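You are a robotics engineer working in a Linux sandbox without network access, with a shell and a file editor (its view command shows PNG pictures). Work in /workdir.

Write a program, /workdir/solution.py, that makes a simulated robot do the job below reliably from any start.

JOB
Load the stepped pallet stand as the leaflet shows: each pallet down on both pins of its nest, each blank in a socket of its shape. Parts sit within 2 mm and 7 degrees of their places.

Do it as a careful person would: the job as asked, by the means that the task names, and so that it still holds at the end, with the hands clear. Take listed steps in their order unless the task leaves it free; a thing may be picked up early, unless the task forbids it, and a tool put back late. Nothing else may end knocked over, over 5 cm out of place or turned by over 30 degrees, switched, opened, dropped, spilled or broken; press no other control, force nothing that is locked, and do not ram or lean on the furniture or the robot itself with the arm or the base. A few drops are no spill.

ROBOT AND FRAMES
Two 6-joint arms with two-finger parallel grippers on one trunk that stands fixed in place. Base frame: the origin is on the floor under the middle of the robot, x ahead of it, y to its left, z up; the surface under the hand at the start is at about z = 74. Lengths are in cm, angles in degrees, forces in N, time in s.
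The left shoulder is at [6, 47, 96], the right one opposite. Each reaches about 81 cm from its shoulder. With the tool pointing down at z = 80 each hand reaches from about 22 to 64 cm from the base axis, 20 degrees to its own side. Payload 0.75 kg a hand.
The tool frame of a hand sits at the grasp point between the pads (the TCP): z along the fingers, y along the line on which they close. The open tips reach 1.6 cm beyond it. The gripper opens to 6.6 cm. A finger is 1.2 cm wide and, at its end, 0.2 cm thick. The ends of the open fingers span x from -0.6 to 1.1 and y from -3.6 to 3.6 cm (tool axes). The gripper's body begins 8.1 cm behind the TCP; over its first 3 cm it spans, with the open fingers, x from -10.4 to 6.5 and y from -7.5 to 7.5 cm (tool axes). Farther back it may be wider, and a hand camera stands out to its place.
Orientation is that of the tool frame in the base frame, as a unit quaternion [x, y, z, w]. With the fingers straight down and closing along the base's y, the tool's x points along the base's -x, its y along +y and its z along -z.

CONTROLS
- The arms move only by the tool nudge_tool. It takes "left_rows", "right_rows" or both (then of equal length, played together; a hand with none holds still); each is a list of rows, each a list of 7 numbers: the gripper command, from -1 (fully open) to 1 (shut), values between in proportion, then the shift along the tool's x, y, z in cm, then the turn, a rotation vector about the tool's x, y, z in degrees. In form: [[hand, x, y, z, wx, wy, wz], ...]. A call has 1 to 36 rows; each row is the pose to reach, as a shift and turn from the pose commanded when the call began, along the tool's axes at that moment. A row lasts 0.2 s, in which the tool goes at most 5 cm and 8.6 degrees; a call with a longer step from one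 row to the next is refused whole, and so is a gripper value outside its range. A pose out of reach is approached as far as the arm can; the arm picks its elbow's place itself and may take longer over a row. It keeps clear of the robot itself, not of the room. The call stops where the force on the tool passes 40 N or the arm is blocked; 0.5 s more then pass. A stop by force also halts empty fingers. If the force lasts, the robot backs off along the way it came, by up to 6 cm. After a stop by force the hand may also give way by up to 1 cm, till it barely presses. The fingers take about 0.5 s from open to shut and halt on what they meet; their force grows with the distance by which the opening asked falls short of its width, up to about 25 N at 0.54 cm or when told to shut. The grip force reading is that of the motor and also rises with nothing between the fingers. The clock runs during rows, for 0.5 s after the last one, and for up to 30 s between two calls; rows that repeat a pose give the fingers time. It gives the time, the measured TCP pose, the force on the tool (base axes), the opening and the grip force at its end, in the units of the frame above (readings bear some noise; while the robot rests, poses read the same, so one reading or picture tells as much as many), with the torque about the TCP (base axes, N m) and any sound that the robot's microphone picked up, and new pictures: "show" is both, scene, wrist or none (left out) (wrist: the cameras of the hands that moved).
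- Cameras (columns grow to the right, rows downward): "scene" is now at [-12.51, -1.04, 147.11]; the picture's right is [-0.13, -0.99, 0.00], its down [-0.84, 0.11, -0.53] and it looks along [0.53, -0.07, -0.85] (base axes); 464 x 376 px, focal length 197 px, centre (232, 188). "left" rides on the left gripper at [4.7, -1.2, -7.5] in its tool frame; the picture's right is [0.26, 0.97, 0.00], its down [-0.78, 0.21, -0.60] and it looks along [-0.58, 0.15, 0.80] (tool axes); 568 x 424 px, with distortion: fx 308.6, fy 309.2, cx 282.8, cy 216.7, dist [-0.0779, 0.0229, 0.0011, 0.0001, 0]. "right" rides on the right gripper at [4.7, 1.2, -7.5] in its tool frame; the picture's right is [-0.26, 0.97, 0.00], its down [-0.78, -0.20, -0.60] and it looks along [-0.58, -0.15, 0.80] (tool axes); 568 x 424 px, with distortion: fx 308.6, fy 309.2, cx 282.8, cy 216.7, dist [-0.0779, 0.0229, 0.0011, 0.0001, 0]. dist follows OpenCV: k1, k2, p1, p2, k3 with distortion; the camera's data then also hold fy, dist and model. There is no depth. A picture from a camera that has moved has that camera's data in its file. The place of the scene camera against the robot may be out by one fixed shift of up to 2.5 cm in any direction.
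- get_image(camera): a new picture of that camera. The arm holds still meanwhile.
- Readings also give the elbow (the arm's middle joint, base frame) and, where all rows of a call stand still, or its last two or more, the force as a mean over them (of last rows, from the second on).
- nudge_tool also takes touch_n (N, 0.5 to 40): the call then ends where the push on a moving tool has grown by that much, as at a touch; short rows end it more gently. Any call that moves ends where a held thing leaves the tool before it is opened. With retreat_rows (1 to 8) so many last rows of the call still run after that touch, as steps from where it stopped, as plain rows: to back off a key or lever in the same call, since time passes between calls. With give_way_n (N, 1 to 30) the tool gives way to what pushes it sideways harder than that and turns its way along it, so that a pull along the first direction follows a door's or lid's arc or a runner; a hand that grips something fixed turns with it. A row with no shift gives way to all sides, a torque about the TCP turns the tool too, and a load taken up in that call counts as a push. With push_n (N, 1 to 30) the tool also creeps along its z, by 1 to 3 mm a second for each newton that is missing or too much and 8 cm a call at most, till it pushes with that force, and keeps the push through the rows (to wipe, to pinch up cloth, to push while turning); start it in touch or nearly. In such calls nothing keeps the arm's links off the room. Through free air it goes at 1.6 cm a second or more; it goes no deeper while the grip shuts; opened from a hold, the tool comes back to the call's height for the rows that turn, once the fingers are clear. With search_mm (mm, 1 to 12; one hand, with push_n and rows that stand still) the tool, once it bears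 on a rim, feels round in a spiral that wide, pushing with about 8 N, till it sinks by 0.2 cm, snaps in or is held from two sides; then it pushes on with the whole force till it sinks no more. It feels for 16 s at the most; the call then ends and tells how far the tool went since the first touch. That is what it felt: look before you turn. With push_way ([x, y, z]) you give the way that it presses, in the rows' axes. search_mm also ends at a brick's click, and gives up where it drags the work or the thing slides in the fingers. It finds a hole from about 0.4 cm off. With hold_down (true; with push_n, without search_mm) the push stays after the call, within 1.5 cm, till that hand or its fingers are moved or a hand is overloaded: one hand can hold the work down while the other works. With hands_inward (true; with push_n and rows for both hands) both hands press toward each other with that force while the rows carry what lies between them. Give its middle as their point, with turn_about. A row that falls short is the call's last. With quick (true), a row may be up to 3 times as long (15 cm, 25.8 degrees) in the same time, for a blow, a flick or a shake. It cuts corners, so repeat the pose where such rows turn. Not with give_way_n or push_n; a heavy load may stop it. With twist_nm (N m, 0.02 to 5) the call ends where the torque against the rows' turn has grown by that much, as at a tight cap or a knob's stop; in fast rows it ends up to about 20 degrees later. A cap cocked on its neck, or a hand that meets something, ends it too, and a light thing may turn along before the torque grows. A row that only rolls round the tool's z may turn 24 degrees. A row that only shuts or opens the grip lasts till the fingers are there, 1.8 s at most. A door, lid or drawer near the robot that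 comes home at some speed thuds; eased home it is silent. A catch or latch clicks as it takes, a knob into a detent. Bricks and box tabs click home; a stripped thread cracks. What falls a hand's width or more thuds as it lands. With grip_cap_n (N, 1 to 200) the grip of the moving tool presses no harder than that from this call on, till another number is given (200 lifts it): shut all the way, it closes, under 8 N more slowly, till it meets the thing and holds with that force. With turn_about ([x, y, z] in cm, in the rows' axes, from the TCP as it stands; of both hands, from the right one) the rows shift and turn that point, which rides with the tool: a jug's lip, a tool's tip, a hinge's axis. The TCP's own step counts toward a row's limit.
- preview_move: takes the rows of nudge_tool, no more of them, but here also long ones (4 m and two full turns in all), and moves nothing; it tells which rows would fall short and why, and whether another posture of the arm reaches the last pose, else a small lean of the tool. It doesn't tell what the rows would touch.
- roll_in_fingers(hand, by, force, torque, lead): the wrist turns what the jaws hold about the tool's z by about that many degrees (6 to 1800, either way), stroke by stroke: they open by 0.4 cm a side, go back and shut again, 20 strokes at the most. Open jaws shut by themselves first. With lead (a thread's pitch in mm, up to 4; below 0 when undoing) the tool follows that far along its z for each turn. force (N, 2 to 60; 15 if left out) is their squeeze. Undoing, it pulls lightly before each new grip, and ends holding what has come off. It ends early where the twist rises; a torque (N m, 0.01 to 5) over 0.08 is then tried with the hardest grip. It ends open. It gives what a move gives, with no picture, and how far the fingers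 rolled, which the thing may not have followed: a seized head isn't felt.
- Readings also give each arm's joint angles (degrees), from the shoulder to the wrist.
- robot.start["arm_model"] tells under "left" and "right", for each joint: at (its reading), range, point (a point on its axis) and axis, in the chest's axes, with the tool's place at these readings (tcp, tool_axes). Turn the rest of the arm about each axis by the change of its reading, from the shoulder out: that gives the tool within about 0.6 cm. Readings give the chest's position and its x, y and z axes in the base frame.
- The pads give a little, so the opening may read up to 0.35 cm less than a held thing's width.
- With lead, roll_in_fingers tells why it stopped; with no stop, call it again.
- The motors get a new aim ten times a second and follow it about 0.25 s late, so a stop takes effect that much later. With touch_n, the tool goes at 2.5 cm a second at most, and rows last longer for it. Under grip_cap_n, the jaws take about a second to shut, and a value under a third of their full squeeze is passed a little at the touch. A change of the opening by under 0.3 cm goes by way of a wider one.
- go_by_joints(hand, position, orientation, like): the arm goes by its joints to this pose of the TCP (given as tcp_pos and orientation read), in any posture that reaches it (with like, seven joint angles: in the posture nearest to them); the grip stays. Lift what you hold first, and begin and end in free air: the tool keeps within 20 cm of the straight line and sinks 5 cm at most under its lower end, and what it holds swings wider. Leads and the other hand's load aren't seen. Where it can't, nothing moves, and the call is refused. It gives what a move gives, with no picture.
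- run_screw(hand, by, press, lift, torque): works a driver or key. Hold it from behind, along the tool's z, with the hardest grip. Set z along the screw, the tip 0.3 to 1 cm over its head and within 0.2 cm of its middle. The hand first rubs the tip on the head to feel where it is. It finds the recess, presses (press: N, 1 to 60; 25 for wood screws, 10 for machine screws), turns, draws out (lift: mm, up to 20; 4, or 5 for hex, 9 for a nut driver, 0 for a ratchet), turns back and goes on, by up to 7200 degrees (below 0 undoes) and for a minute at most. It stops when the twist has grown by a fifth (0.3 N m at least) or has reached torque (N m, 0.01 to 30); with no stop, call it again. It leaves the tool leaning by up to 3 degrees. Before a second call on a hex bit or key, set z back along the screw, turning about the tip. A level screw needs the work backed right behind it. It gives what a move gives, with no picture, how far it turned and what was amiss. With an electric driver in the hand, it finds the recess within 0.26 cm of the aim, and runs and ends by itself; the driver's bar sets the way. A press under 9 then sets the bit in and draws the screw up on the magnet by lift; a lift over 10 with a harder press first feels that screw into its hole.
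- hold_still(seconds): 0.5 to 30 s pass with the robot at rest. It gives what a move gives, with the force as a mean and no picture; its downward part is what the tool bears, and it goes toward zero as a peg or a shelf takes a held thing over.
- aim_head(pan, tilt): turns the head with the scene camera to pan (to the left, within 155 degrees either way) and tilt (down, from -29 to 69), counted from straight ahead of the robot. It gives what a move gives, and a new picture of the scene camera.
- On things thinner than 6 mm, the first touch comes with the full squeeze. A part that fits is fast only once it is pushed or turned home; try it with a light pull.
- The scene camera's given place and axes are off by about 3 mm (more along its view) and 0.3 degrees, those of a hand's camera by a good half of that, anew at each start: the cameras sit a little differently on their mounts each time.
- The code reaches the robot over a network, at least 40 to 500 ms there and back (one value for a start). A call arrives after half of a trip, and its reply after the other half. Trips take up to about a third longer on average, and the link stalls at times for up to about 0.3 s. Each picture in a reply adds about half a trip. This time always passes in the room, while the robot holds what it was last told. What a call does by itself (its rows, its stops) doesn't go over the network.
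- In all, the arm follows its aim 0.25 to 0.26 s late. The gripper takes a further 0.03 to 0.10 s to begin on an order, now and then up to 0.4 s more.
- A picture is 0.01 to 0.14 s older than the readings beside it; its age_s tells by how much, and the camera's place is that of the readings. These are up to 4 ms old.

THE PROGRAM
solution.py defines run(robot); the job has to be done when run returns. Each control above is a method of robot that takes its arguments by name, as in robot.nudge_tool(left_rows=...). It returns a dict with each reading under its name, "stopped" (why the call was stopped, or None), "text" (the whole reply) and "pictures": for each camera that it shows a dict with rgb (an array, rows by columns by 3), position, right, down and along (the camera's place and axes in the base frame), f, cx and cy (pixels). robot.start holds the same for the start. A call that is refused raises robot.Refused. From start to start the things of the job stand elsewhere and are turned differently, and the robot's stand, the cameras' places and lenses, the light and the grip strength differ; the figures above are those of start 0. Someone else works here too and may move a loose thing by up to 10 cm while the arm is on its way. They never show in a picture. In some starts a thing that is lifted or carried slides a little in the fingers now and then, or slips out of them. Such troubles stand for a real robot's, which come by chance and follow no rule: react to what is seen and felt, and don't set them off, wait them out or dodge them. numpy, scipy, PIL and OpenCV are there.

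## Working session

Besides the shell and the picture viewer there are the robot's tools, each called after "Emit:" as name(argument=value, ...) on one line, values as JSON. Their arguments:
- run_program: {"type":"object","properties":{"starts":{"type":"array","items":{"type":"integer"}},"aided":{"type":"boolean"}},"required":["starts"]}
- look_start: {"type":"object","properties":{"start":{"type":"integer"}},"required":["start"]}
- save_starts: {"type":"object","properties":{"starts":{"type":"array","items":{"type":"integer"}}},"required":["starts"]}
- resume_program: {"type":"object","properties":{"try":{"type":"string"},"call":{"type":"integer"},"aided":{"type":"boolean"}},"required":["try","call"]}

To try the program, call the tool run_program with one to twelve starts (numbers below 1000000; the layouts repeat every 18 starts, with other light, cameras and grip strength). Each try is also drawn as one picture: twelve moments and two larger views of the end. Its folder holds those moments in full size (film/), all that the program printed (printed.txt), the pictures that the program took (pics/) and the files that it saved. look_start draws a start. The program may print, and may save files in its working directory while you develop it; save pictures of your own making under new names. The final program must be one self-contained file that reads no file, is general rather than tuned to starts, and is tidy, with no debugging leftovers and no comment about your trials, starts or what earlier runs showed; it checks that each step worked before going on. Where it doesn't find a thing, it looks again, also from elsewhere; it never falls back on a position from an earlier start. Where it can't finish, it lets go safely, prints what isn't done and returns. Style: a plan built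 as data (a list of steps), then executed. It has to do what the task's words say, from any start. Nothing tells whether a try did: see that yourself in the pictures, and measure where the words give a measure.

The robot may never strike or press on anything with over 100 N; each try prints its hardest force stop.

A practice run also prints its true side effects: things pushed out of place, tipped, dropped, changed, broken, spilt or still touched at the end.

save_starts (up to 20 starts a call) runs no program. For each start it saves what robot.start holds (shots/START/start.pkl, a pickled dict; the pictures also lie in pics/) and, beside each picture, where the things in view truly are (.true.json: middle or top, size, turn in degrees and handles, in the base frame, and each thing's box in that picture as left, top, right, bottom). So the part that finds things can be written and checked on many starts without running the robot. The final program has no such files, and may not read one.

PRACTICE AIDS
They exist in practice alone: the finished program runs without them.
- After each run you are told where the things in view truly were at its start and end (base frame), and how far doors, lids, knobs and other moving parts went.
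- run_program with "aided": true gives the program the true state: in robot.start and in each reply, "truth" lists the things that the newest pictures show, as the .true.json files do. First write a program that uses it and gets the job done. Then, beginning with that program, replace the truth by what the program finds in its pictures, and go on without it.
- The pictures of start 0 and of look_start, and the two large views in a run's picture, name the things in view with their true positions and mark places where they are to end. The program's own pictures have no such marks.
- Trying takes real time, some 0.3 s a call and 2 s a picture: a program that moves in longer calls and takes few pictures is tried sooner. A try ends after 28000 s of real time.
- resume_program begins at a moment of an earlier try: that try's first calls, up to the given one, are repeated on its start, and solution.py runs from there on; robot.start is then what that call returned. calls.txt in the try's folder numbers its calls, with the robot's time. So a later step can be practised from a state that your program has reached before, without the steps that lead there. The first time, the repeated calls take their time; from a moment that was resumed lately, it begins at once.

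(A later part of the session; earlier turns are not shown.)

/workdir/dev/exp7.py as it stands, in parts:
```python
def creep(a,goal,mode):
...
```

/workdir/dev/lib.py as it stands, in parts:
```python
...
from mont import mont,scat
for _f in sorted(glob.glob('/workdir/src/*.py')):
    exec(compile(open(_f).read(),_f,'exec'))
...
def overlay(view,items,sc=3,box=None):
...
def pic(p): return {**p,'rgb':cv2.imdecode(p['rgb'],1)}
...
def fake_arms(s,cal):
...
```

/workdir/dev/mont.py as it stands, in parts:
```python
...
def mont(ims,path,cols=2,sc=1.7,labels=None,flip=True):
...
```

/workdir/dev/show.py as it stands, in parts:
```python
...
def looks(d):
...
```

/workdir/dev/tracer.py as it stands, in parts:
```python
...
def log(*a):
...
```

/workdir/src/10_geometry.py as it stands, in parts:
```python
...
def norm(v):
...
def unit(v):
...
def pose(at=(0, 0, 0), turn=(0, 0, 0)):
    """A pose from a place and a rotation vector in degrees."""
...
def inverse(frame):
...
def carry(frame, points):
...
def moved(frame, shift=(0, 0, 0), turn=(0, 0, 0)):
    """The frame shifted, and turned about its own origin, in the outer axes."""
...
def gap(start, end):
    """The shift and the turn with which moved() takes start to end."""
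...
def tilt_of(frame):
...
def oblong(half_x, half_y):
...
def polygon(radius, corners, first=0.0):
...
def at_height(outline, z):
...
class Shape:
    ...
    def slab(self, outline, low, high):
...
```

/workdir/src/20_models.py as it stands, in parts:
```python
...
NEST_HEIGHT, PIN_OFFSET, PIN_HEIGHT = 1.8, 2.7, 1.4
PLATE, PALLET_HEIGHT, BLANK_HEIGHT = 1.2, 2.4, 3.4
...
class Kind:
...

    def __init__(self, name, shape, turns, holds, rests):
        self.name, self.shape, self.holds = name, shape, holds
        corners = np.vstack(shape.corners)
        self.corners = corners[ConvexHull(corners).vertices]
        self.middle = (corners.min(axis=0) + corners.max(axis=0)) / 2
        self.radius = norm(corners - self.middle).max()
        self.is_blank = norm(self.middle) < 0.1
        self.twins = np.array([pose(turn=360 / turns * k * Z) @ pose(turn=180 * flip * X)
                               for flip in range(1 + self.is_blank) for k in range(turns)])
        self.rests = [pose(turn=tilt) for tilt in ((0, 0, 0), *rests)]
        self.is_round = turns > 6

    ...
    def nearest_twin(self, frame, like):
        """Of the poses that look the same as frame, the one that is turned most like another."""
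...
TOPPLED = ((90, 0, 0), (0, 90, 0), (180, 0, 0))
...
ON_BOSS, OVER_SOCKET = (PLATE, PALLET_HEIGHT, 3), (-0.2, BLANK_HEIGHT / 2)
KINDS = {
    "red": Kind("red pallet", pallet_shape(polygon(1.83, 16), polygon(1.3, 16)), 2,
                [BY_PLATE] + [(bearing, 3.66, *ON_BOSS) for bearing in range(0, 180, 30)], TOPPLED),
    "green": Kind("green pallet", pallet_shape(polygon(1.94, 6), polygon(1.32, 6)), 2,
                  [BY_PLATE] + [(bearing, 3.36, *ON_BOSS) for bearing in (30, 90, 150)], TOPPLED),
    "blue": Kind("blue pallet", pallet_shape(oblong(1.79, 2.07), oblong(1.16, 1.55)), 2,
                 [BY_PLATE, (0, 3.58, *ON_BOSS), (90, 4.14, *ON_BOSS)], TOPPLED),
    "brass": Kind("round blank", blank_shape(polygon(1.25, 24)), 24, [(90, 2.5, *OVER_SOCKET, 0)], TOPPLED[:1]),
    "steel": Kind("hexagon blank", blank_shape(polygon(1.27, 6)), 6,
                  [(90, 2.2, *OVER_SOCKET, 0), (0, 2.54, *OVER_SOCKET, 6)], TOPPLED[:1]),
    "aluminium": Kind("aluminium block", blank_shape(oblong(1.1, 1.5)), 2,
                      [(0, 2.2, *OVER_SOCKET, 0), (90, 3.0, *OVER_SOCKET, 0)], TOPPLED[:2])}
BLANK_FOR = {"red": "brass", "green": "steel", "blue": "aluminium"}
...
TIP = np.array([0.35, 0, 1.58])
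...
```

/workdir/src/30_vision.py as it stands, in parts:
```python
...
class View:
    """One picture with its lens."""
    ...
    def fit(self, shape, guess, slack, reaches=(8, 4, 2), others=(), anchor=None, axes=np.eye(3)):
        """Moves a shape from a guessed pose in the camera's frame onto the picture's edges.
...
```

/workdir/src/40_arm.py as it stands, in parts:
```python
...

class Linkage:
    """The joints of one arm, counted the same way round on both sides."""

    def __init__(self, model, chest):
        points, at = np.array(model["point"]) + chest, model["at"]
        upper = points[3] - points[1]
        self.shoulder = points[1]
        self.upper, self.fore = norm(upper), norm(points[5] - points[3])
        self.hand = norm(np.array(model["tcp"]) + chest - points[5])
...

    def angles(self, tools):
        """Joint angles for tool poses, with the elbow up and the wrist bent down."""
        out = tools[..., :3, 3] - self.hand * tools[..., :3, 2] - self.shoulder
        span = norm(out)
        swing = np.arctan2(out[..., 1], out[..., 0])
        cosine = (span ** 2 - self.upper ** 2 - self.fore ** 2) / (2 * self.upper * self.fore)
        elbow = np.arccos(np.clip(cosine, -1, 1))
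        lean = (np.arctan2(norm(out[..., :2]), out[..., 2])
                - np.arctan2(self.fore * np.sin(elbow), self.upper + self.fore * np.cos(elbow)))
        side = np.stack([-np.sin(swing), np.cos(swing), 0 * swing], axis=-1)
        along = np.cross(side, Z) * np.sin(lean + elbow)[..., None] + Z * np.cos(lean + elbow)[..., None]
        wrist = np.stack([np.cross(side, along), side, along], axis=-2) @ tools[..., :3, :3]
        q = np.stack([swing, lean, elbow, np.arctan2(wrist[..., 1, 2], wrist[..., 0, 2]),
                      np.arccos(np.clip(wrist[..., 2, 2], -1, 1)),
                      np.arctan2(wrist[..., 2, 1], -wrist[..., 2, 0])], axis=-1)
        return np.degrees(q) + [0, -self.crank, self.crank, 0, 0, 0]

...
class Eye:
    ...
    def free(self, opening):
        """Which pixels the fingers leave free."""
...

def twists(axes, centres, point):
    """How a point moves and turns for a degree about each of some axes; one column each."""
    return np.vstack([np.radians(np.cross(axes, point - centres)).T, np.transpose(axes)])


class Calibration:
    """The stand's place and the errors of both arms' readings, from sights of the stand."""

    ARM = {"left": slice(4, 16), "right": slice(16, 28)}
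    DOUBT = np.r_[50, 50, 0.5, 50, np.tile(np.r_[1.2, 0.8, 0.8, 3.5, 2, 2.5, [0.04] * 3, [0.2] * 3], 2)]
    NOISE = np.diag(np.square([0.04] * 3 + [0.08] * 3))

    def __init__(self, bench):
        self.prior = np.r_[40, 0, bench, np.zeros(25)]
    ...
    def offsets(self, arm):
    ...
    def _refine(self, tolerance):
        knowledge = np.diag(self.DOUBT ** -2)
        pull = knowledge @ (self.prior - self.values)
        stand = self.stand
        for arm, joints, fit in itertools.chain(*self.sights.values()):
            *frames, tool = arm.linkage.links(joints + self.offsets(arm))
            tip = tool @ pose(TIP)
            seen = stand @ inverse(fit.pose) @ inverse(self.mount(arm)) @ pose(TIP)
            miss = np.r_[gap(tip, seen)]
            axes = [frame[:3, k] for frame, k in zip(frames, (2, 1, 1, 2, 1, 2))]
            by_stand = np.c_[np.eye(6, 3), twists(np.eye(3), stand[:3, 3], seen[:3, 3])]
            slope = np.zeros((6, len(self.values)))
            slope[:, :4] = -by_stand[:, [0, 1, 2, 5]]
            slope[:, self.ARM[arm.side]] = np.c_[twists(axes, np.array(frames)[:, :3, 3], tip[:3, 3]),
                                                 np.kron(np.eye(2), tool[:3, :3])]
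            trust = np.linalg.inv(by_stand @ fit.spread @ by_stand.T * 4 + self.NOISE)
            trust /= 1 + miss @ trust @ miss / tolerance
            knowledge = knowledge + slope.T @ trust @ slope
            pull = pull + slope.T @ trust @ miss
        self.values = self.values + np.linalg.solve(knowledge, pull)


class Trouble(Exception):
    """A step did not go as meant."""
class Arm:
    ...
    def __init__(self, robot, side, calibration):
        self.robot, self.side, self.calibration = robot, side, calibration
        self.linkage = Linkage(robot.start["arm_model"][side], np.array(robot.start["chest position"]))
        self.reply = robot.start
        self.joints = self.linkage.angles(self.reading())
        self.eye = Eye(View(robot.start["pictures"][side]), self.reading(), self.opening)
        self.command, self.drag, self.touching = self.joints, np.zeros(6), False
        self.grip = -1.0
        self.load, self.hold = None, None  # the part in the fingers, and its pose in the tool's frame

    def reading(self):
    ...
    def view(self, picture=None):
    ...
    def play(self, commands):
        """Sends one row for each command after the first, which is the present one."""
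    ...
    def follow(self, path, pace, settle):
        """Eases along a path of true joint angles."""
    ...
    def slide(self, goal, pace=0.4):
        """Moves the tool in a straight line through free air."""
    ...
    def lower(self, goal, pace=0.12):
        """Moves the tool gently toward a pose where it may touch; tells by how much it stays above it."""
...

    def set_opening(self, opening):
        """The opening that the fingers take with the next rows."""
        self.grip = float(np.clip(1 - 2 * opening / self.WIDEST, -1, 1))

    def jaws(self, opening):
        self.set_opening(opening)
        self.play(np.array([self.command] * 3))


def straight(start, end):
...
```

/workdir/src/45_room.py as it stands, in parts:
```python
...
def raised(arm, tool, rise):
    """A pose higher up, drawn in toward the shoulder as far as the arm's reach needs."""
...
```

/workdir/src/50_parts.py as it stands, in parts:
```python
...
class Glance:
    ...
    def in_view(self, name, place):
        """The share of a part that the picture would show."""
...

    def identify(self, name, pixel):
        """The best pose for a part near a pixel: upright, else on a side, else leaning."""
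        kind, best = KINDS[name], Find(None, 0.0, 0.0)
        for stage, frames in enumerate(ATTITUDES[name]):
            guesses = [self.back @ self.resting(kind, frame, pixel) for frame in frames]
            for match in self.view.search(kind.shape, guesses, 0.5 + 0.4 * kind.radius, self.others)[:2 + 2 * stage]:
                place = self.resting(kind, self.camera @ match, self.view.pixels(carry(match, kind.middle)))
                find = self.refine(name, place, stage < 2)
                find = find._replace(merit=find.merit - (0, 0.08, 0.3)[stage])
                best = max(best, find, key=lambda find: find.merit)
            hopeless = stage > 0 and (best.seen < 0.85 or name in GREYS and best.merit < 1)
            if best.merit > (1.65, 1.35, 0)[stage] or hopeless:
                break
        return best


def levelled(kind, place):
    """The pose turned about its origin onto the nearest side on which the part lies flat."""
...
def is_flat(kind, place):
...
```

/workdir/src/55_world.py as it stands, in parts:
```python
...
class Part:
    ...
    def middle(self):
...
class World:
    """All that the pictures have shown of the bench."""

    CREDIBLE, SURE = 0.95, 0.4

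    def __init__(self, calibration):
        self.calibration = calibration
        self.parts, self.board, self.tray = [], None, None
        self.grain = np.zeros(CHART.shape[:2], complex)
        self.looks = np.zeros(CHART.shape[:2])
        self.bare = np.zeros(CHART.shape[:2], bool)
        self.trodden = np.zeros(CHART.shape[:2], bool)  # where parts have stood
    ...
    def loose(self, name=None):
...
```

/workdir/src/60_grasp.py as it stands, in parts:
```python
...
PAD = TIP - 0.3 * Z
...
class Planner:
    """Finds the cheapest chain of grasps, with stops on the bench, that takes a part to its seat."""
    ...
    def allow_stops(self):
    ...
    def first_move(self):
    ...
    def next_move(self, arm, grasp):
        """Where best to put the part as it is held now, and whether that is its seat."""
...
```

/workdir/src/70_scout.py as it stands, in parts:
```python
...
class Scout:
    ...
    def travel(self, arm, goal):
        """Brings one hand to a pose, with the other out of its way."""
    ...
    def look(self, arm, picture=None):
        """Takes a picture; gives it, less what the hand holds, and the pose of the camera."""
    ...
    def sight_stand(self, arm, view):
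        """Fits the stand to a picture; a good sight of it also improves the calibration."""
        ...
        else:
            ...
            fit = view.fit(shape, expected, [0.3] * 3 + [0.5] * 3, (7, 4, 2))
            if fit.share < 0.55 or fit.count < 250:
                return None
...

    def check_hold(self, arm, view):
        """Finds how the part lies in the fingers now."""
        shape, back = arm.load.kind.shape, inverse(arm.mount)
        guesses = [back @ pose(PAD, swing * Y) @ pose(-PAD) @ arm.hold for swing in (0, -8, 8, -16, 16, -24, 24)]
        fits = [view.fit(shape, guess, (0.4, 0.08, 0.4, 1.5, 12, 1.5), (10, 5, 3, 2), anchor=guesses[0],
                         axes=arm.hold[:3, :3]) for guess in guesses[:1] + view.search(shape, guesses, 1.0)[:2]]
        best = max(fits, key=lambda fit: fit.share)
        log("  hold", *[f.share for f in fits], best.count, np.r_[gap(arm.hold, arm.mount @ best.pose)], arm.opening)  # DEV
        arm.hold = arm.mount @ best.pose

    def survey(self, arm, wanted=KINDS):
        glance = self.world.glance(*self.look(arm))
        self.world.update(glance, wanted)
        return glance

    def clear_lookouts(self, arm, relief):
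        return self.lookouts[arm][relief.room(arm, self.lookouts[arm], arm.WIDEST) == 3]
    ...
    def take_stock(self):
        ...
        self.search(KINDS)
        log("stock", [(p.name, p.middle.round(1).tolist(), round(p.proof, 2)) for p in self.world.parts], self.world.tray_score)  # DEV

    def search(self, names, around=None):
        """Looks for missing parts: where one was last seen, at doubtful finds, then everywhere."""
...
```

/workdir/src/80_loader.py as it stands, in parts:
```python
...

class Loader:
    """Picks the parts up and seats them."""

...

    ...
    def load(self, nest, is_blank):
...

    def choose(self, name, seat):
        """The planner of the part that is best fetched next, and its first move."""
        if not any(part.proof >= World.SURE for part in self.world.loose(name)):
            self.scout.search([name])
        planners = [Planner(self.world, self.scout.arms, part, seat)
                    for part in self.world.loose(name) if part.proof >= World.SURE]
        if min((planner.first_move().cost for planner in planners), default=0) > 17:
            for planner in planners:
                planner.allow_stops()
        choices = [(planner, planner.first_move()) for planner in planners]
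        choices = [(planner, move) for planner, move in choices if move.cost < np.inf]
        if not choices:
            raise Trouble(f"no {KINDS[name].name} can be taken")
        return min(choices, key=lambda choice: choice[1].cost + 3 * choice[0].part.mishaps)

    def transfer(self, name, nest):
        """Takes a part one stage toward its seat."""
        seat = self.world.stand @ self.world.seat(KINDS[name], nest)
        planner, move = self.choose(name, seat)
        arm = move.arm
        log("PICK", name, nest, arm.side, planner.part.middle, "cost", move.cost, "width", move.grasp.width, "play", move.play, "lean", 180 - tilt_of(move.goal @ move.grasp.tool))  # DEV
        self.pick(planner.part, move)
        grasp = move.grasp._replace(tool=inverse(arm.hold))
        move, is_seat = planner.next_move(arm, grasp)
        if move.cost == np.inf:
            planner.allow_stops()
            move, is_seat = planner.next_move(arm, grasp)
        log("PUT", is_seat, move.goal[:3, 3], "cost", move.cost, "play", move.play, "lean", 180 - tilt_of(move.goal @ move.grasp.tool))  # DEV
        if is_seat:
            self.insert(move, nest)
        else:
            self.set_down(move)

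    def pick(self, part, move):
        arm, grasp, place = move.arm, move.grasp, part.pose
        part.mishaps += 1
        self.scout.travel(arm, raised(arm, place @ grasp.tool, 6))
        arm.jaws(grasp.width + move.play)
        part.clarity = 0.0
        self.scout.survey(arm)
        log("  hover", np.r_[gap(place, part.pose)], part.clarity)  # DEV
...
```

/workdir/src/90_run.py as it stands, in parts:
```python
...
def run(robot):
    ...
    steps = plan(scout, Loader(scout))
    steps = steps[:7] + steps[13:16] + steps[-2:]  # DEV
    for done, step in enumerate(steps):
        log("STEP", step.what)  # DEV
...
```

```bash
cd /workdir && python3 - <<'EOF'
def sub(p,a,b):
    p='/workdir/src/'+p;s=open(p).read();assert s.count(a)==1,(p,a,s.count(a));open(p,'w').write(s.replace(a,b))
open('/workdir/src/10_geometry.py','a').write('''

class Contour(Shape):
    """A prism with rounded edges, of which only the outline against the room is used."""

    def __init__(self, core, half_height, rounding):
        super().__init__(0.1)
        ball = np.vstack([at_height(polygon(np.cos(angle), 24), np.sin(angle)) for angle in np.linspace(0, np.pi / 2, 6)])
        upper = (at_height(core, half_height - rounding)[:, None] + rounding * ball).reshape(-1, 3)
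        points = np.vstack([upper, -upper])
        self.hull = points[ConvexHull(points).vertices]
        self.slab(core, rounding - half_height, half_height - rounding)

    def edges(self, eye):
        links = self.hull - eye
        ring = self.hull[ConvexHull(links @ np.linalg.svd([eye])[2][1:].T / (links @ eye)[:, None]).vertices]
        ways = ring - np.roll(ring, 1, axis=0)
        ends = np.cumsum(norm(ways))
        marks = np.arange(0, ends[-1], self.spacing)
        side = np.searchsorted(ends, marks)
        return ring[side] - unit(ways[side]) * (ends[side] - marks)[:, None], unit(ways[side])
''')
sub('20_models.py','''    def __init__(self, name, shape, turns, holds, rests):
        self.name, self.shape, self.holds = name, shape, holds''','''    def __init__(self, name, shape, turns, holds, rests, contour=None):
        self.name, self.shape, self.contour, self.holds = name, shape, contour or shape, holds''')
sub('20_models.py','''[(90, 2.5, *OVER_SOCKET, 0)], TOPPLED[:1]),''','''[(90, 2.5, *OVER_SOCKET, 0)], TOPPLED[:1],
                  Contour(polygon(1.1, 48), BLANK_HEIGHT / 2, 0.15)),''')
sub('20_models.py','''(0, 2.54, *OVER_SOCKET, 6)], TOPPLED[:1]),''','''(0, 2.54, *OVER_SOCKET, 6)], TOPPLED[:1],
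                  Contour(polygon(1.16, 6), BLANK_HEIGHT / 2, 0.1)),''')
sub('20_models.py','''(90, 3.0, *OVER_SOCKET, 0)], TOPPLED[:2])}''','''(90, 3.0, *OVER_SOCKET, 0)], TOPPLED[:2],
                      Contour(oblong(0.95, 1.35), BLANK_HEIGHT / 2, 0.15))}''')
EOF
export OMP_NUM_THREADS=1 OPENBLAS_NUM_THREADS=1; cat > dev/t.py <<'EOF'
from show import *
ims=[];lab=[]
for d in('010_start0','010_start1','010_start2'):
    L=looks('runs/'+d);prev=None;ns=sorted(L)
    for a,n in zip(ns,ns[1:]):
        e=L[n]
        if not e['load'] or not KINDS[e['load']].is_blank: continue
        if not L[a]['load']: h0=e['hold'];k=0;print(d,e['load'],h0[:3,3]);eye=fake_arms(int(d[9:]),Calibration(74))[e['side']].eye
        k+=1
        if k>5: continue
        v=View(pic(e['pic']));v.free=eye.free(e['opening']);C=KINDS[e['load']].contour
        f=v.fit(C,inverse(e['mount'])@h0,(.4,.08,.4,1,12,1),(6,3,2),axes=h0[:3,:3]);h=e['mount']@f.pose
        print('  ',n,round(f.share,2),f.count,np.r_[gap(h0,h)],'tilt',(e['camera']@f.pose)[:2,2]*57.3)
        if k in(1,3): v.free[:]=v.free;ims.append(overlay(v,[(C,f.pose)],sc=2.3,box=(190,70,350,240)));lab.append(f'{d[-1]} {n}')
mont(ims,'/tmp/m.png',5,1,lab)
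EOF
python3 dev/t.py
```

```text
010_start0 aluminium [ 0.24 -0.05  1.82]
   116 0.66 118 [-0.02 -0.02  0.02  0.5   0.75  0.04] tilt [-0.92 -2.58]
   118 0.89 120 [ 0.07  0.02 -0.15  0.33 -1.43  0.03] tilt [-1.78  0.4 ]
   120 0.83 120 [ 0.04  0.   -0.01  0.42 -1.99  0.9 ] tilt [-0.65  1.91]
   122 0.87 120 [ 0.07  0.02 -0.15  0.52 -1.41  0.11] tilt [-3.47  2.98]
   124 0.85 122 [ 0.06  0.01 -0.02  1.01 -2.58  0.57] tilt [-0.41  3.14]
010_start0 aluminium [ 0.33 -0.03  1.63]
   163 0.86 109 [ 0.03 -0.03 -0.06  0.24  0.13  0.32] tilt [ 1.55 -1.03]
   165 0.89 109 [ 0.01 -0.03 -0.01 -0.6   0.44 -0.08] tilt [-0.25 -0.29]
   167 0.87 109 [-0.03 -0.03  0.05 -0.59  1.59 -0.04] tilt [ 1.71 -0.27]
   169 0.86 109 [-0.04 -0.03  0.06 -0.76  1.67 -0.08] tilt [ 0.23 -0.45]
   171 0.73 111 [ 0.11  0.01 -0.08  0.21  9.4  -0.11] tilt [6.07 0.46]
010_start0 steel [ 0.34 -0.02  1.73]
   184 0.98 75 [-0.04 -0.03  0.09  0.31 -0.61  0.76] tilt [0.3  0.53]
   186 0.76 77 [ 0.04  0.03 -0.01  1.16 -2.07  0.29] tilt [-0.37  2.45]
   188 0.86 75 [ 0.03  0.03  0.    1.32 -2.    0.61] tilt [1.23 3.53]
   190 0.77 76 [ 0.03  0.03 -0.    1.54 -2.22  0.66] tilt [0.81 5.22]
   192 0.79 76 [-0.04 -0.01  0.14  1.42 -0.21  0.6 ] tilt [1.37 2.7 ]
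010_start0 brass [ 0.41 -0.    1.6 ]
   213 0.94 83 [-0.08 -0.03  0.12 -0.19  1.2  -0.04] tilt [ 0.62 -0.34]
   217 0.87 85 [-0.05 -0.03  0.1  -0.26  1.81  0.03] tilt [-1.86  1.39]
   219 0.92 82 [-0.01 -0.02  0.03  0.    0.75 -0.05] tilt [-0.24  0.19]
   221 0.88 84 [-0.05 -0.03  0.1  -0.11  1.62  0.02] tilt [ 1.48 -1.02]
   223 0.91 85 [ 0.01 -0.01  0.   -0.19  0.35 -0.06] tilt [ 3.  -1.8]
010_start0 brass [ 0.23 -0.05  2.03]
   243 0.96 86 [ 0.02  0.01 -0.05  0.49 -1.37 -0.01] tilt [ 0.89 -0.21]
   245 0.83 87 [ 0.04  0.02 -0.09  0.87 -1.08 -0.02] tilt [-1.24  1.32]
   247 0.82 94 [ 0.02 -0.05  0.04  0.47  6.89  0.06] tilt [ 5.13 -2.69]
   249 0.68 95 [ 0.04 -0.06 -0.    0.91 16.56  0.08] tilt [ 8.66 -3.88]
   251 0.45 112 [  0.09  -0.09   0.06   0.98 -11.86   0.01] tilt [-23.72   3.66]
010_start1 aluminium [0.59 0.   1.81]
   121 0.69 112 [ 0.07 -0.02 -0.15  0.14 -1.23  0.25] tilt [-0.85 -0.93]
   123 0.89 110 [ 0.04 -0.01 -0.21 -1.13  1.01 -0.24] tilt [ 1.17 -0.68]
   125 0.87 112 [ 0.03 -0.02 -0.21 -1.01  1.28 -0.31] tilt [1.23 0.19]
   127 0.87 108 [ 0.05 -0.   -0.25 -0.38  0.66 -0.12] tilt [1.34 0.91]
   129 0.86 112 [ 0.03 -0.01 -0.2  -0.87  1.39 -0.25] tilt [-0.14 -0.42]
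010_start2 aluminium [-0.16 -0.1   1.93]
   175 0.85 68 [-0.02 -0.05  0.08 -0.47  1.15 -0.12] tilt [-2.09  8.89]
   178 0.88 104 [-0.09  0.03  0.17  1.03  0.6   0.65] tilt [-1.29 -1.38]
   180 0.91 105 [-0.08  0.04  0.15  0.96  0.66  0.72] tilt [-0.81  0.49]
   182 0.92 106 [-0.08  0.05  0.15  0.58  0.63  0.59] tilt [-0.56  0.38]
   184 0.89 71 [-0.04  0.01  0.02  0.85  0.02  0.64] tilt [-0.86 -0.54]
```

View /tmp/m.png

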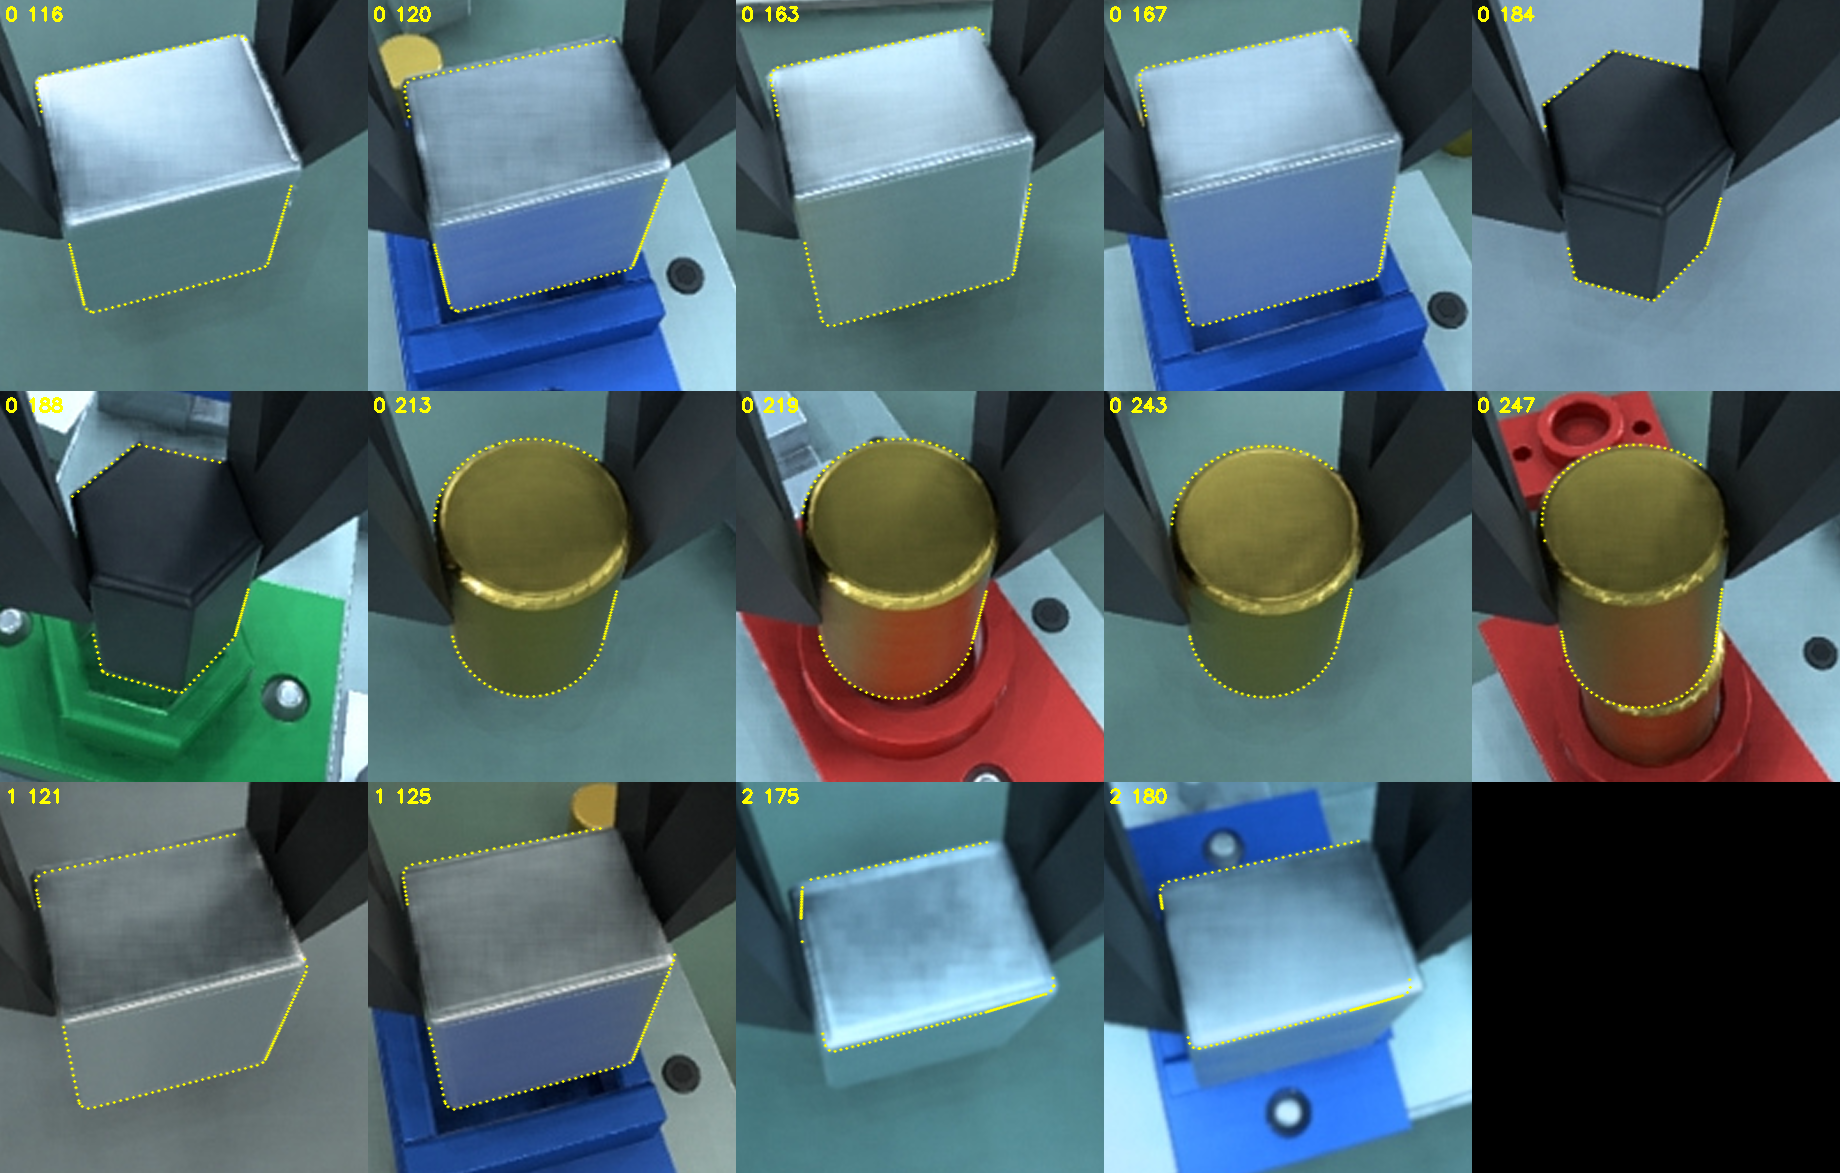

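```bash
cd /workdir && cat > dev/ed.py <<'EOF'
def sub(p,a,b):
    p='/workdir/src/'+p;s=open(p).read();assert s.count(a)==1,(p,a,s.count(a));open(p,'w').write(s.replace(a,b))
def between(p,a,b,new):
    p='/workdir/src/'+p;s=open(p).read();assert s.count(a)==1,(p,a,s.count(a));i=s.index(a);j=s.index(b,i+1) if b else len(s);open(p,'w').write(s[:i]+new+s[j:])
EOF
cd dev; python3 - <<'EOF'
from ed import *
sub('40_arm.py','''    def angles(self, tools):''','''    def slopes(self, q, point):
        """How a point that rides with the tool moves and turns for a degree of each joint."""
        frames = np.array(self.links(q)[:6])
        return twists(frames[range(6), :3, (2, 1, 1, 2, 1, 2)], frames[:, :3, 3], point)

    def angles(self, tools):''')
between('40_arm.py','def twists(','class Calibration','')
sub('40_arm.py','class Linkage:','''def twists(axes, centres, point):
    """How a point moves and turns for a degree about each of some axes; one column each."""
    return np.vstack([np.radians(np.cross(axes, point - centres)).T, np.transpose(axes)])


class Linkage:''')
sub('40_arm.py','''            *frames, tool = arm.linkage.links(joints + self.offsets(arm))
            tip = tool @ pose(TIP)
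''','''            joints = joints + self.offsets(arm)
            tip = arm.linkage.tool(joints) @ pose(TIP)
''')
sub('40_arm.py','''            axes = [frame[:3, k] for frame, k in zip(frames, (2, 1, 1, 2, 1, 2))]
''','')
sub('40_arm.py','''np.c_[twists(axes, np.array(frames)[:, :3, 3], tip[:3, 3]),
                                                 np.kron(np.eye(2), tool[:3, :3])]''','''np.c_[arm.linkage.slopes(joints, tip[:3, 3]), np.kron(np.eye(2), tip[:3, :3])]''')
sub('40_arm.py','''    def set_opening(self''','''    def creep(self, point, shifts, turn=(0, 0, 0)):
        """Takes a point that rides with the tool through some small shifts, one to a row.

        The big joints stick most, so they only go on up or down, and the wrist does the steering.
        """
        slopes = self.linkage.slopes(self.joints + self.calibration.offsets(self), point)
        means = np.c_[np.linalg.solve(slopes, np.eye(6)[2]), np.eye(6)[:, [0, 3, 4, 5]]]
        care = np.diag([50, 50, 25, 1, 1, 2.5])
        gains = means @ np.linalg.pinv(np.vstack([care @ slopes @ means, np.diag([0, 6, 1, 1, 1])]))[:, :6] @ care
        commands = [self.command]
        for step in np.diff(np.c_[shifts, np.tile(turn, (len(shifts), 1))] @ gains.T, axis=0, prepend=0):
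            drag = np.where(abs(step) > 0.03, np.sign(step), self.drag)
            commands.append(commands[-1] + step + (drag - self.drag) * self.FRICTION * (0.4, 0, 0, 0.4, 0.4, 0.4))
            self.drag = drag
        self.touching = True
        self.play(np.array(commands))

    def set_opening(self''')
sub('40_arm.py','''        self.load, self.hold = None, None  # the part in the fingers, and its pose in the tool's frame
''','''        self.load = None  # the part in the fingers
        self.hold = self.taken = None  # its pose in the tool's frame: as last seen, and as it was taken
''')
sub('55_world.py','0.95, 0.4','0.95, 0.3')
sub('50_parts.py','''    def identify(self''','''    def pinpoint(self, name, place):
        """Fits the outline of a part that is close by and about where it is thought to be."""
        slack = (0.4, 0.4, 0.12, 0.3, 0.3, 8) if is_flat(KINDS[name], place) else (0.4, 0.4, 0.4, 6, 6, 6)
        fit = self.view.fit(KINDS[name].contour, self.back @ place, slack, (6, 3, 2), self.others, axes=place[:3, :3])
        return fit._replace(pose=self.camera @ fit.pose)

    def identify(self''')
between('70_scout.py','    def check_hold(','    def survey(','''    def check_hold(self, arm, view):
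        """Finds how the part lies in the fingers now, which is as before unless the picture shows otherwise."""
        kind, back, axes = arm.load.kind, inverse(arm.mount), arm.hold[:3, :3]
        fit = view.fit(kind.contour, back @ arm.hold, (0.12, 0.05, 0.12, 0.5, 0.5, 0.5), (5, 3, 2),
                       anchor=back @ arm.taken, axes=axes)
        log("  hold", fit.share, fit.count, np.r_[gap(arm.taken, arm.mount @ fit.pose)], arm.opening)  # DEV
        if fit.share < (0.68 if kind.is_blank else 0.58):
            guesses = [back @ pose(PAD, swing * Y) @ pose(-PAD) @ arm.hold for swing in (0, -7, 7, -14, 14, -22, 22)]
            slid = max((view.fit(kind.contour, guess, (0.5, 0.06, 0.5, 1, 6, 1), (10, 5, 3, 2), anchor=guesses[0], axes=axes)
                        for guess in guesses[:1] + view.search(kind.shape, guesses, 1.0)[:2]), key=lambda fit: fit.share)
            log("  SLID?", slid.share, np.r_[gap(arm.taken, arm.mount @ slid.pose)])  # DEV
            if slid.share > fit.share + 0.12:
                fit, arm.taken = slid, arm.mount @ slid.pose
        arm.hold = arm.mount @ fit.pose

''')
sub('70_scout.py','fit.count < 250','fit.count < 150')
sub('70_scout.py','''[(p.name, p.middle.round(1).tolist(), round(p.proof, 2)) for p in self.world.parts]''','''[p.name[:2] + " %.1f" % p.proof for p in self.world.parts]''')
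between('80_loader.py','    def choose(',None,'''    def choose(self, name, seat):
        """The planner of the part that is best fetched next, and its first move."""
        if not any(part.proof >= World.SURE for part in self.world.loose(name)):
            self.scout.search([name])
        parts = [part for part in self.world.loose(name) if part.proof >= World.SURE]
        parts = [part for part in parts if self.world.on_stand(part)] or parts
        planners = [Planner(self.world, self.scout.arms, part, seat) for part in parts]
        if min((planner.first_move().cost for planner in planners), default=0) > 17:
            for planner in planners:
                planner.allow_stops()
        choices = [(planner, planner.first_move()) for planner in planners]
        choices = [(planner, move) for planner, move in choices if move.cost < np.inf]
        if not choices:
            raise Trouble(f"no {KINDS[name].name} can be taken")
        return min(choices, key=lambda choice: choice[1].cost + 3 * choice[0].part.mishaps)

    def transfer(self, name, nest):
        """Takes a part one stage toward its seat."""
        planner, move = self.choose(name, self.world.stand @ self.world.seat(KINDS[name], nest))
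        arm, part = move.arm, planner.part
        log("PICK", name, nest, arm.side, part.middle, "cost", move.cost, "width", move.grasp.width, "play", move.play, "lean", 180 - tilt_of(move.goal @ move.grasp.tool))  # DEV
        self.pick(part, move)
        for _ in range(4):
            try:
                self.scout.look(arm)
                move, is_seat = planner.next_move(arm, move.grasp._replace(tool=inverse(arm.hold)))
                if move.cost == np.inf:
                    planner.allow_stops()
                    move, is_seat = planner.next_move(arm, move.grasp)
                log("PUT", is_seat, move.goal[:3, 3], "cost", move.cost, "play", move.play, "lean", 180 - tilt_of(move.goal @ move.grasp.tool))  # DEV
                return self.insert(move, nest) if is_seat else self.set_down(move)
            except Trouble as trouble:
                log("TROUBLE", trouble)  # DEV
                self.recover()
                if not arm.load:
                    return None
        raise SystemError("stuck with a part")

    def pick(self, part, move):
        arm, grasp, planned = move.arm, move.grasp, part.pose
        part.mishaps += 1
        self.scout.travel(arm, raised(arm, planned @ grasp.tool, 6))
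        arm.jaws(arm.WIDEST)
        part.clarity = 0.0
        glance = self.scout.survey(arm)
        shift, turn = gap(planned, part.pose)
        log("  hover", np.r_[shift, turn], part.clarity, glance.in_view(part.name, planned))  # DEV
        if not part.clarity and glance.in_view(part.name, planned) > 0.6 and glance.pinpoint(part.name, planned).share < 0.6:
            self.lose(part)
            raise Trouble("the part is not where it was")
        if norm(shift) > 1.5 or norm(turn) > 15:
            raise Trouble("the part lies otherwise than it did")
        tool = part.pose @ grasp.tool
        arm.set_opening(grasp.width + move.play)
        arm.slide(moved(tool, (carry(part.pose, part.kind.corners)[:, 2].max() - carry(tool, TIP)[2] + 0.7) * Z), 0.25)
        glance = self.world.glance(*self.scout.look(arm))
        fit = max((glance.pinpoint(part.name, place) for place in (part.pose, glance.follow(part.name, part.pose).pose)),
                  key=lambda fit: fit.share)
        log("  close", np.r_[gap(part.pose, fit.pose)], fit.share, fit.count)  # DEV
        if fit.share < 0.45:
            raise Trouble("the part is not under the hand")
        part.pose = levelled(part.kind, fit.pose) if is_flat(part.kind, fit.pose) else fit.pose
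        if arm.lower(part.pose @ grasp.tool, 0.2) > 0.5:
            raise Trouble("the fingers met something")
        arm.jaws(0)
        log("  shut", arm.opening, np.r_[gap(arm.tool, part.pose @ grasp.tool)])  # DEV
        if abs(arm.opening + 0.1 - grasp.width) > 0.4:
            raise Trouble("the fingers did not close on the part")
        self.world.parts.remove(part)
        shift, turn = gap(inverse(grasp.tool), inverse(arm.tool) @ part.pose)
        arm.load = part
        arm.hold = arm.taken = moved(inverse(grasp.tool), shift * (1, 0, 1), turn * Y)
        arm.slide(raised(arm, arm.tool, 2.5), 0.3)

    def lose(self, part):
        if part in self.world.parts:
            self.world.parts.remove(part)
        self.scout.search([part.name], part.middle)

    def sight(self, arm, nest):
        """Looks at the held part and at its seat."""
        _, camera = self.scout.look(arm)
        kind, place = arm.load.kind, camera @ inverse(arm.mount) @ arm.hold
        seat = kind.nearest_twin(self.world.stand @ self.world.seat(kind, nest), place)
        foot = -kind.depth(seat) * seat[2, :3]
        aim = Aim(carry(place, foot), carry(seat, foot) - carry(place, foot), gap(place, seat)[1])
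        log("  sight", aim.shift, aim.turn, arm.reply[arm.side + "_wrist_force"])  # DEV
        return aim

    def line_up(self, arm, nest, depth):
        """Brings the held part to just over the mouth of its seat."""
        aim = self.sight(arm, nest)
        for clearance in (0.9, 0.5, 0.35, 0.28, 0.22, 0.2):
            shift = aim.shift + (depth + clearance) * Z
            if norm(aim.turn) > 2 or norm(shift[:2]) > 0.4:
                arm.slide(pose(aim.foot + shift, aim.turn) @ pose(-aim.foot) @ arm.tool, 0.2)
            else:
                arm.creep(aim.foot, descent(np.minimum(shift, (9, 9, 0))), aim.turn)
            aim = self.sight(arm, nest)
            if norm(aim.shift[:2]) < 0.065 and norm(aim.turn) < 2 and clearance < 0.6:
                break
        return aim

    def insert(self, move, nest):
        arm, part = move.arm, move.arm.load
        depth = PALLET_HEIGHT - PLATE if part.kind.is_blank else PIN_HEIGHT
        self.scout.travel(arm, raised(arm, move.goal @ move.grasp.tool, depth + 2))
        for attempt in range(4):
            aim = self.line_up(arm, nest, depth)
            floor = arm.tool[2, 3] + aim.shift[2]
            arm.creep(aim.foot, descent(aim.shift + (depth - 0.7) * Z), aim.turn)
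            log("  entered", depth - (arm.tool[2, 3] - floor))  # DEV
            for radius in (0.12, 0.22, 0.32)[:2 + attempt]:
                if arm.tool[2, 3] - floor > depth - 0.35:
                    arm.creep(aim.foot, np.vstack([at_height(polygon(radius, 12), -0.1), -0.1 * Z]))
                    log("  WIGGLED", depth - (arm.tool[2, 3] - floor))  # DEV
            if arm.tool[2, 3] - floor < depth - 0.25:
                arm.creep(aim.foot, descent((floor - arm.tool[2, 3] - 0.25) * Z))
                log("  down", arm.tool[2, 3] - floor)  # DEV
                if self.sight(arm, nest).shift[2] > -0.35:
                    break
            arm.slide(moved(arm.tool, (floor + depth + 1.5 - arm.tool[2, 3]) * Z), 0.15)
        else:
            raise Trouble("the part does not go down into its seat")
        self.release(move)
        if not self.sits(part, nest, self.world.glance(*self.scout.look(arm))):
            raise Trouble("the part does not sit right")
        part.nest = nest

    def sits(self, part, nest, glance):
        seat = self.world.stand @ self.world.seat(part.kind, nest)
        fit = glance.pinpoint(part.name, seat)
        shift, turn = gap(seat, part.kind.nearest_twin(fit.pose, seat))
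        log("  seated", np.r_[shift, turn], fit.share, fit.count)  # DEV
        return fit.share > 0.45 and norm(shift) < 0.22 and norm(turn) < 6

    def release(self, move):
        arm, part = move.arm, move.arm.load
        part.pose, part.clarity, arm.load = arm.tool @ arm.hold, 0.0, None
        self.world.parts.append(part)
        arm.jaws(move.grasp.width + move.play)
        clear = moved(arm.tool, 2.2 * Z)
        arm.follow(arm.linkage.angles(np.vstack([straight(arm.tool, clear), straight(clear, raised(arm, clear, 1.5))])), 0.25, 1)

    def set_down(self, move):
        arm, part = move.arm, move.arm.load
        self.scout.travel(arm, raised(arm, move.goal @ move.grasp.tool, 4))
        self.scout.survey(arm)
        short = arm.lower(moved(move.goal @ inverse(arm.hold), -0.4 * Z), 0.15)
        log("  lowered", short)  # DEV
        self.release(move)
        part.mishaps = 0
        self.scout.survey(arm)

    def recover(self):
        """Gets the working hand clear, and looks for what it may have lost."""
        for arm in self.scout.arms:
            if arm in self.scout.parked:
                continue
            part = arm.load
            if part:
                arm.jaws(0)
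                part.pose = arm.tool @ arm.hold
                if arm.opening < 0.8:
                    arm.load = None
            if not arm.load and arm.grip > 0.9:
                arm.jaws(arm.opening + 1.2)
            arm.slide(raised(arm, arm.tool, 4), 0.25)
            if part and not arm.load:
                log("DROPPED", part.name, part.middle)  # DEV
                self.lose(part)
''')
sub('80_loader.py','''class Loader:''','''Aim = namedtuple("Aim", "foot shift turn")  # the middle of a held part's underside, and its way to its seat


def descent(shift):
    """Rows that make the sideways part of a shift at once, and go down slowly."""
    count = 3 + int(abs(shift[2]) / 0.25)
    return np.linspace(shift * (1, 1, 1 / count), shift, count)


class Loader:''')
sub('90_run.py','''    steps = steps[:7] + steps[13:16] + steps[-2:]  # DEV
''','')
sub('40_arm.py','''        self.set_opening(opening)
        self.play(np.array([self.command] * 3))''','''        self.set_opening(opening)
        if abs(self.opening - min(opening, self.WIDEST)) > 0.15:
            self.play(np.array([self.command] * 3))''')
sub('80_loader.py','''        self.scout.travel(arm, raised(arm, planned @ grasp.tool, 6))
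        arm.jaws(arm.WIDEST)
''','''        self.scout.travel(arm, raised(arm, planned @ grasp.tool, 6))
        arm.jaws(max(arm.opening, grasp.width + move.play))
''')
EOF
cd ..; ./build.sh
```

```text
(no output)
```

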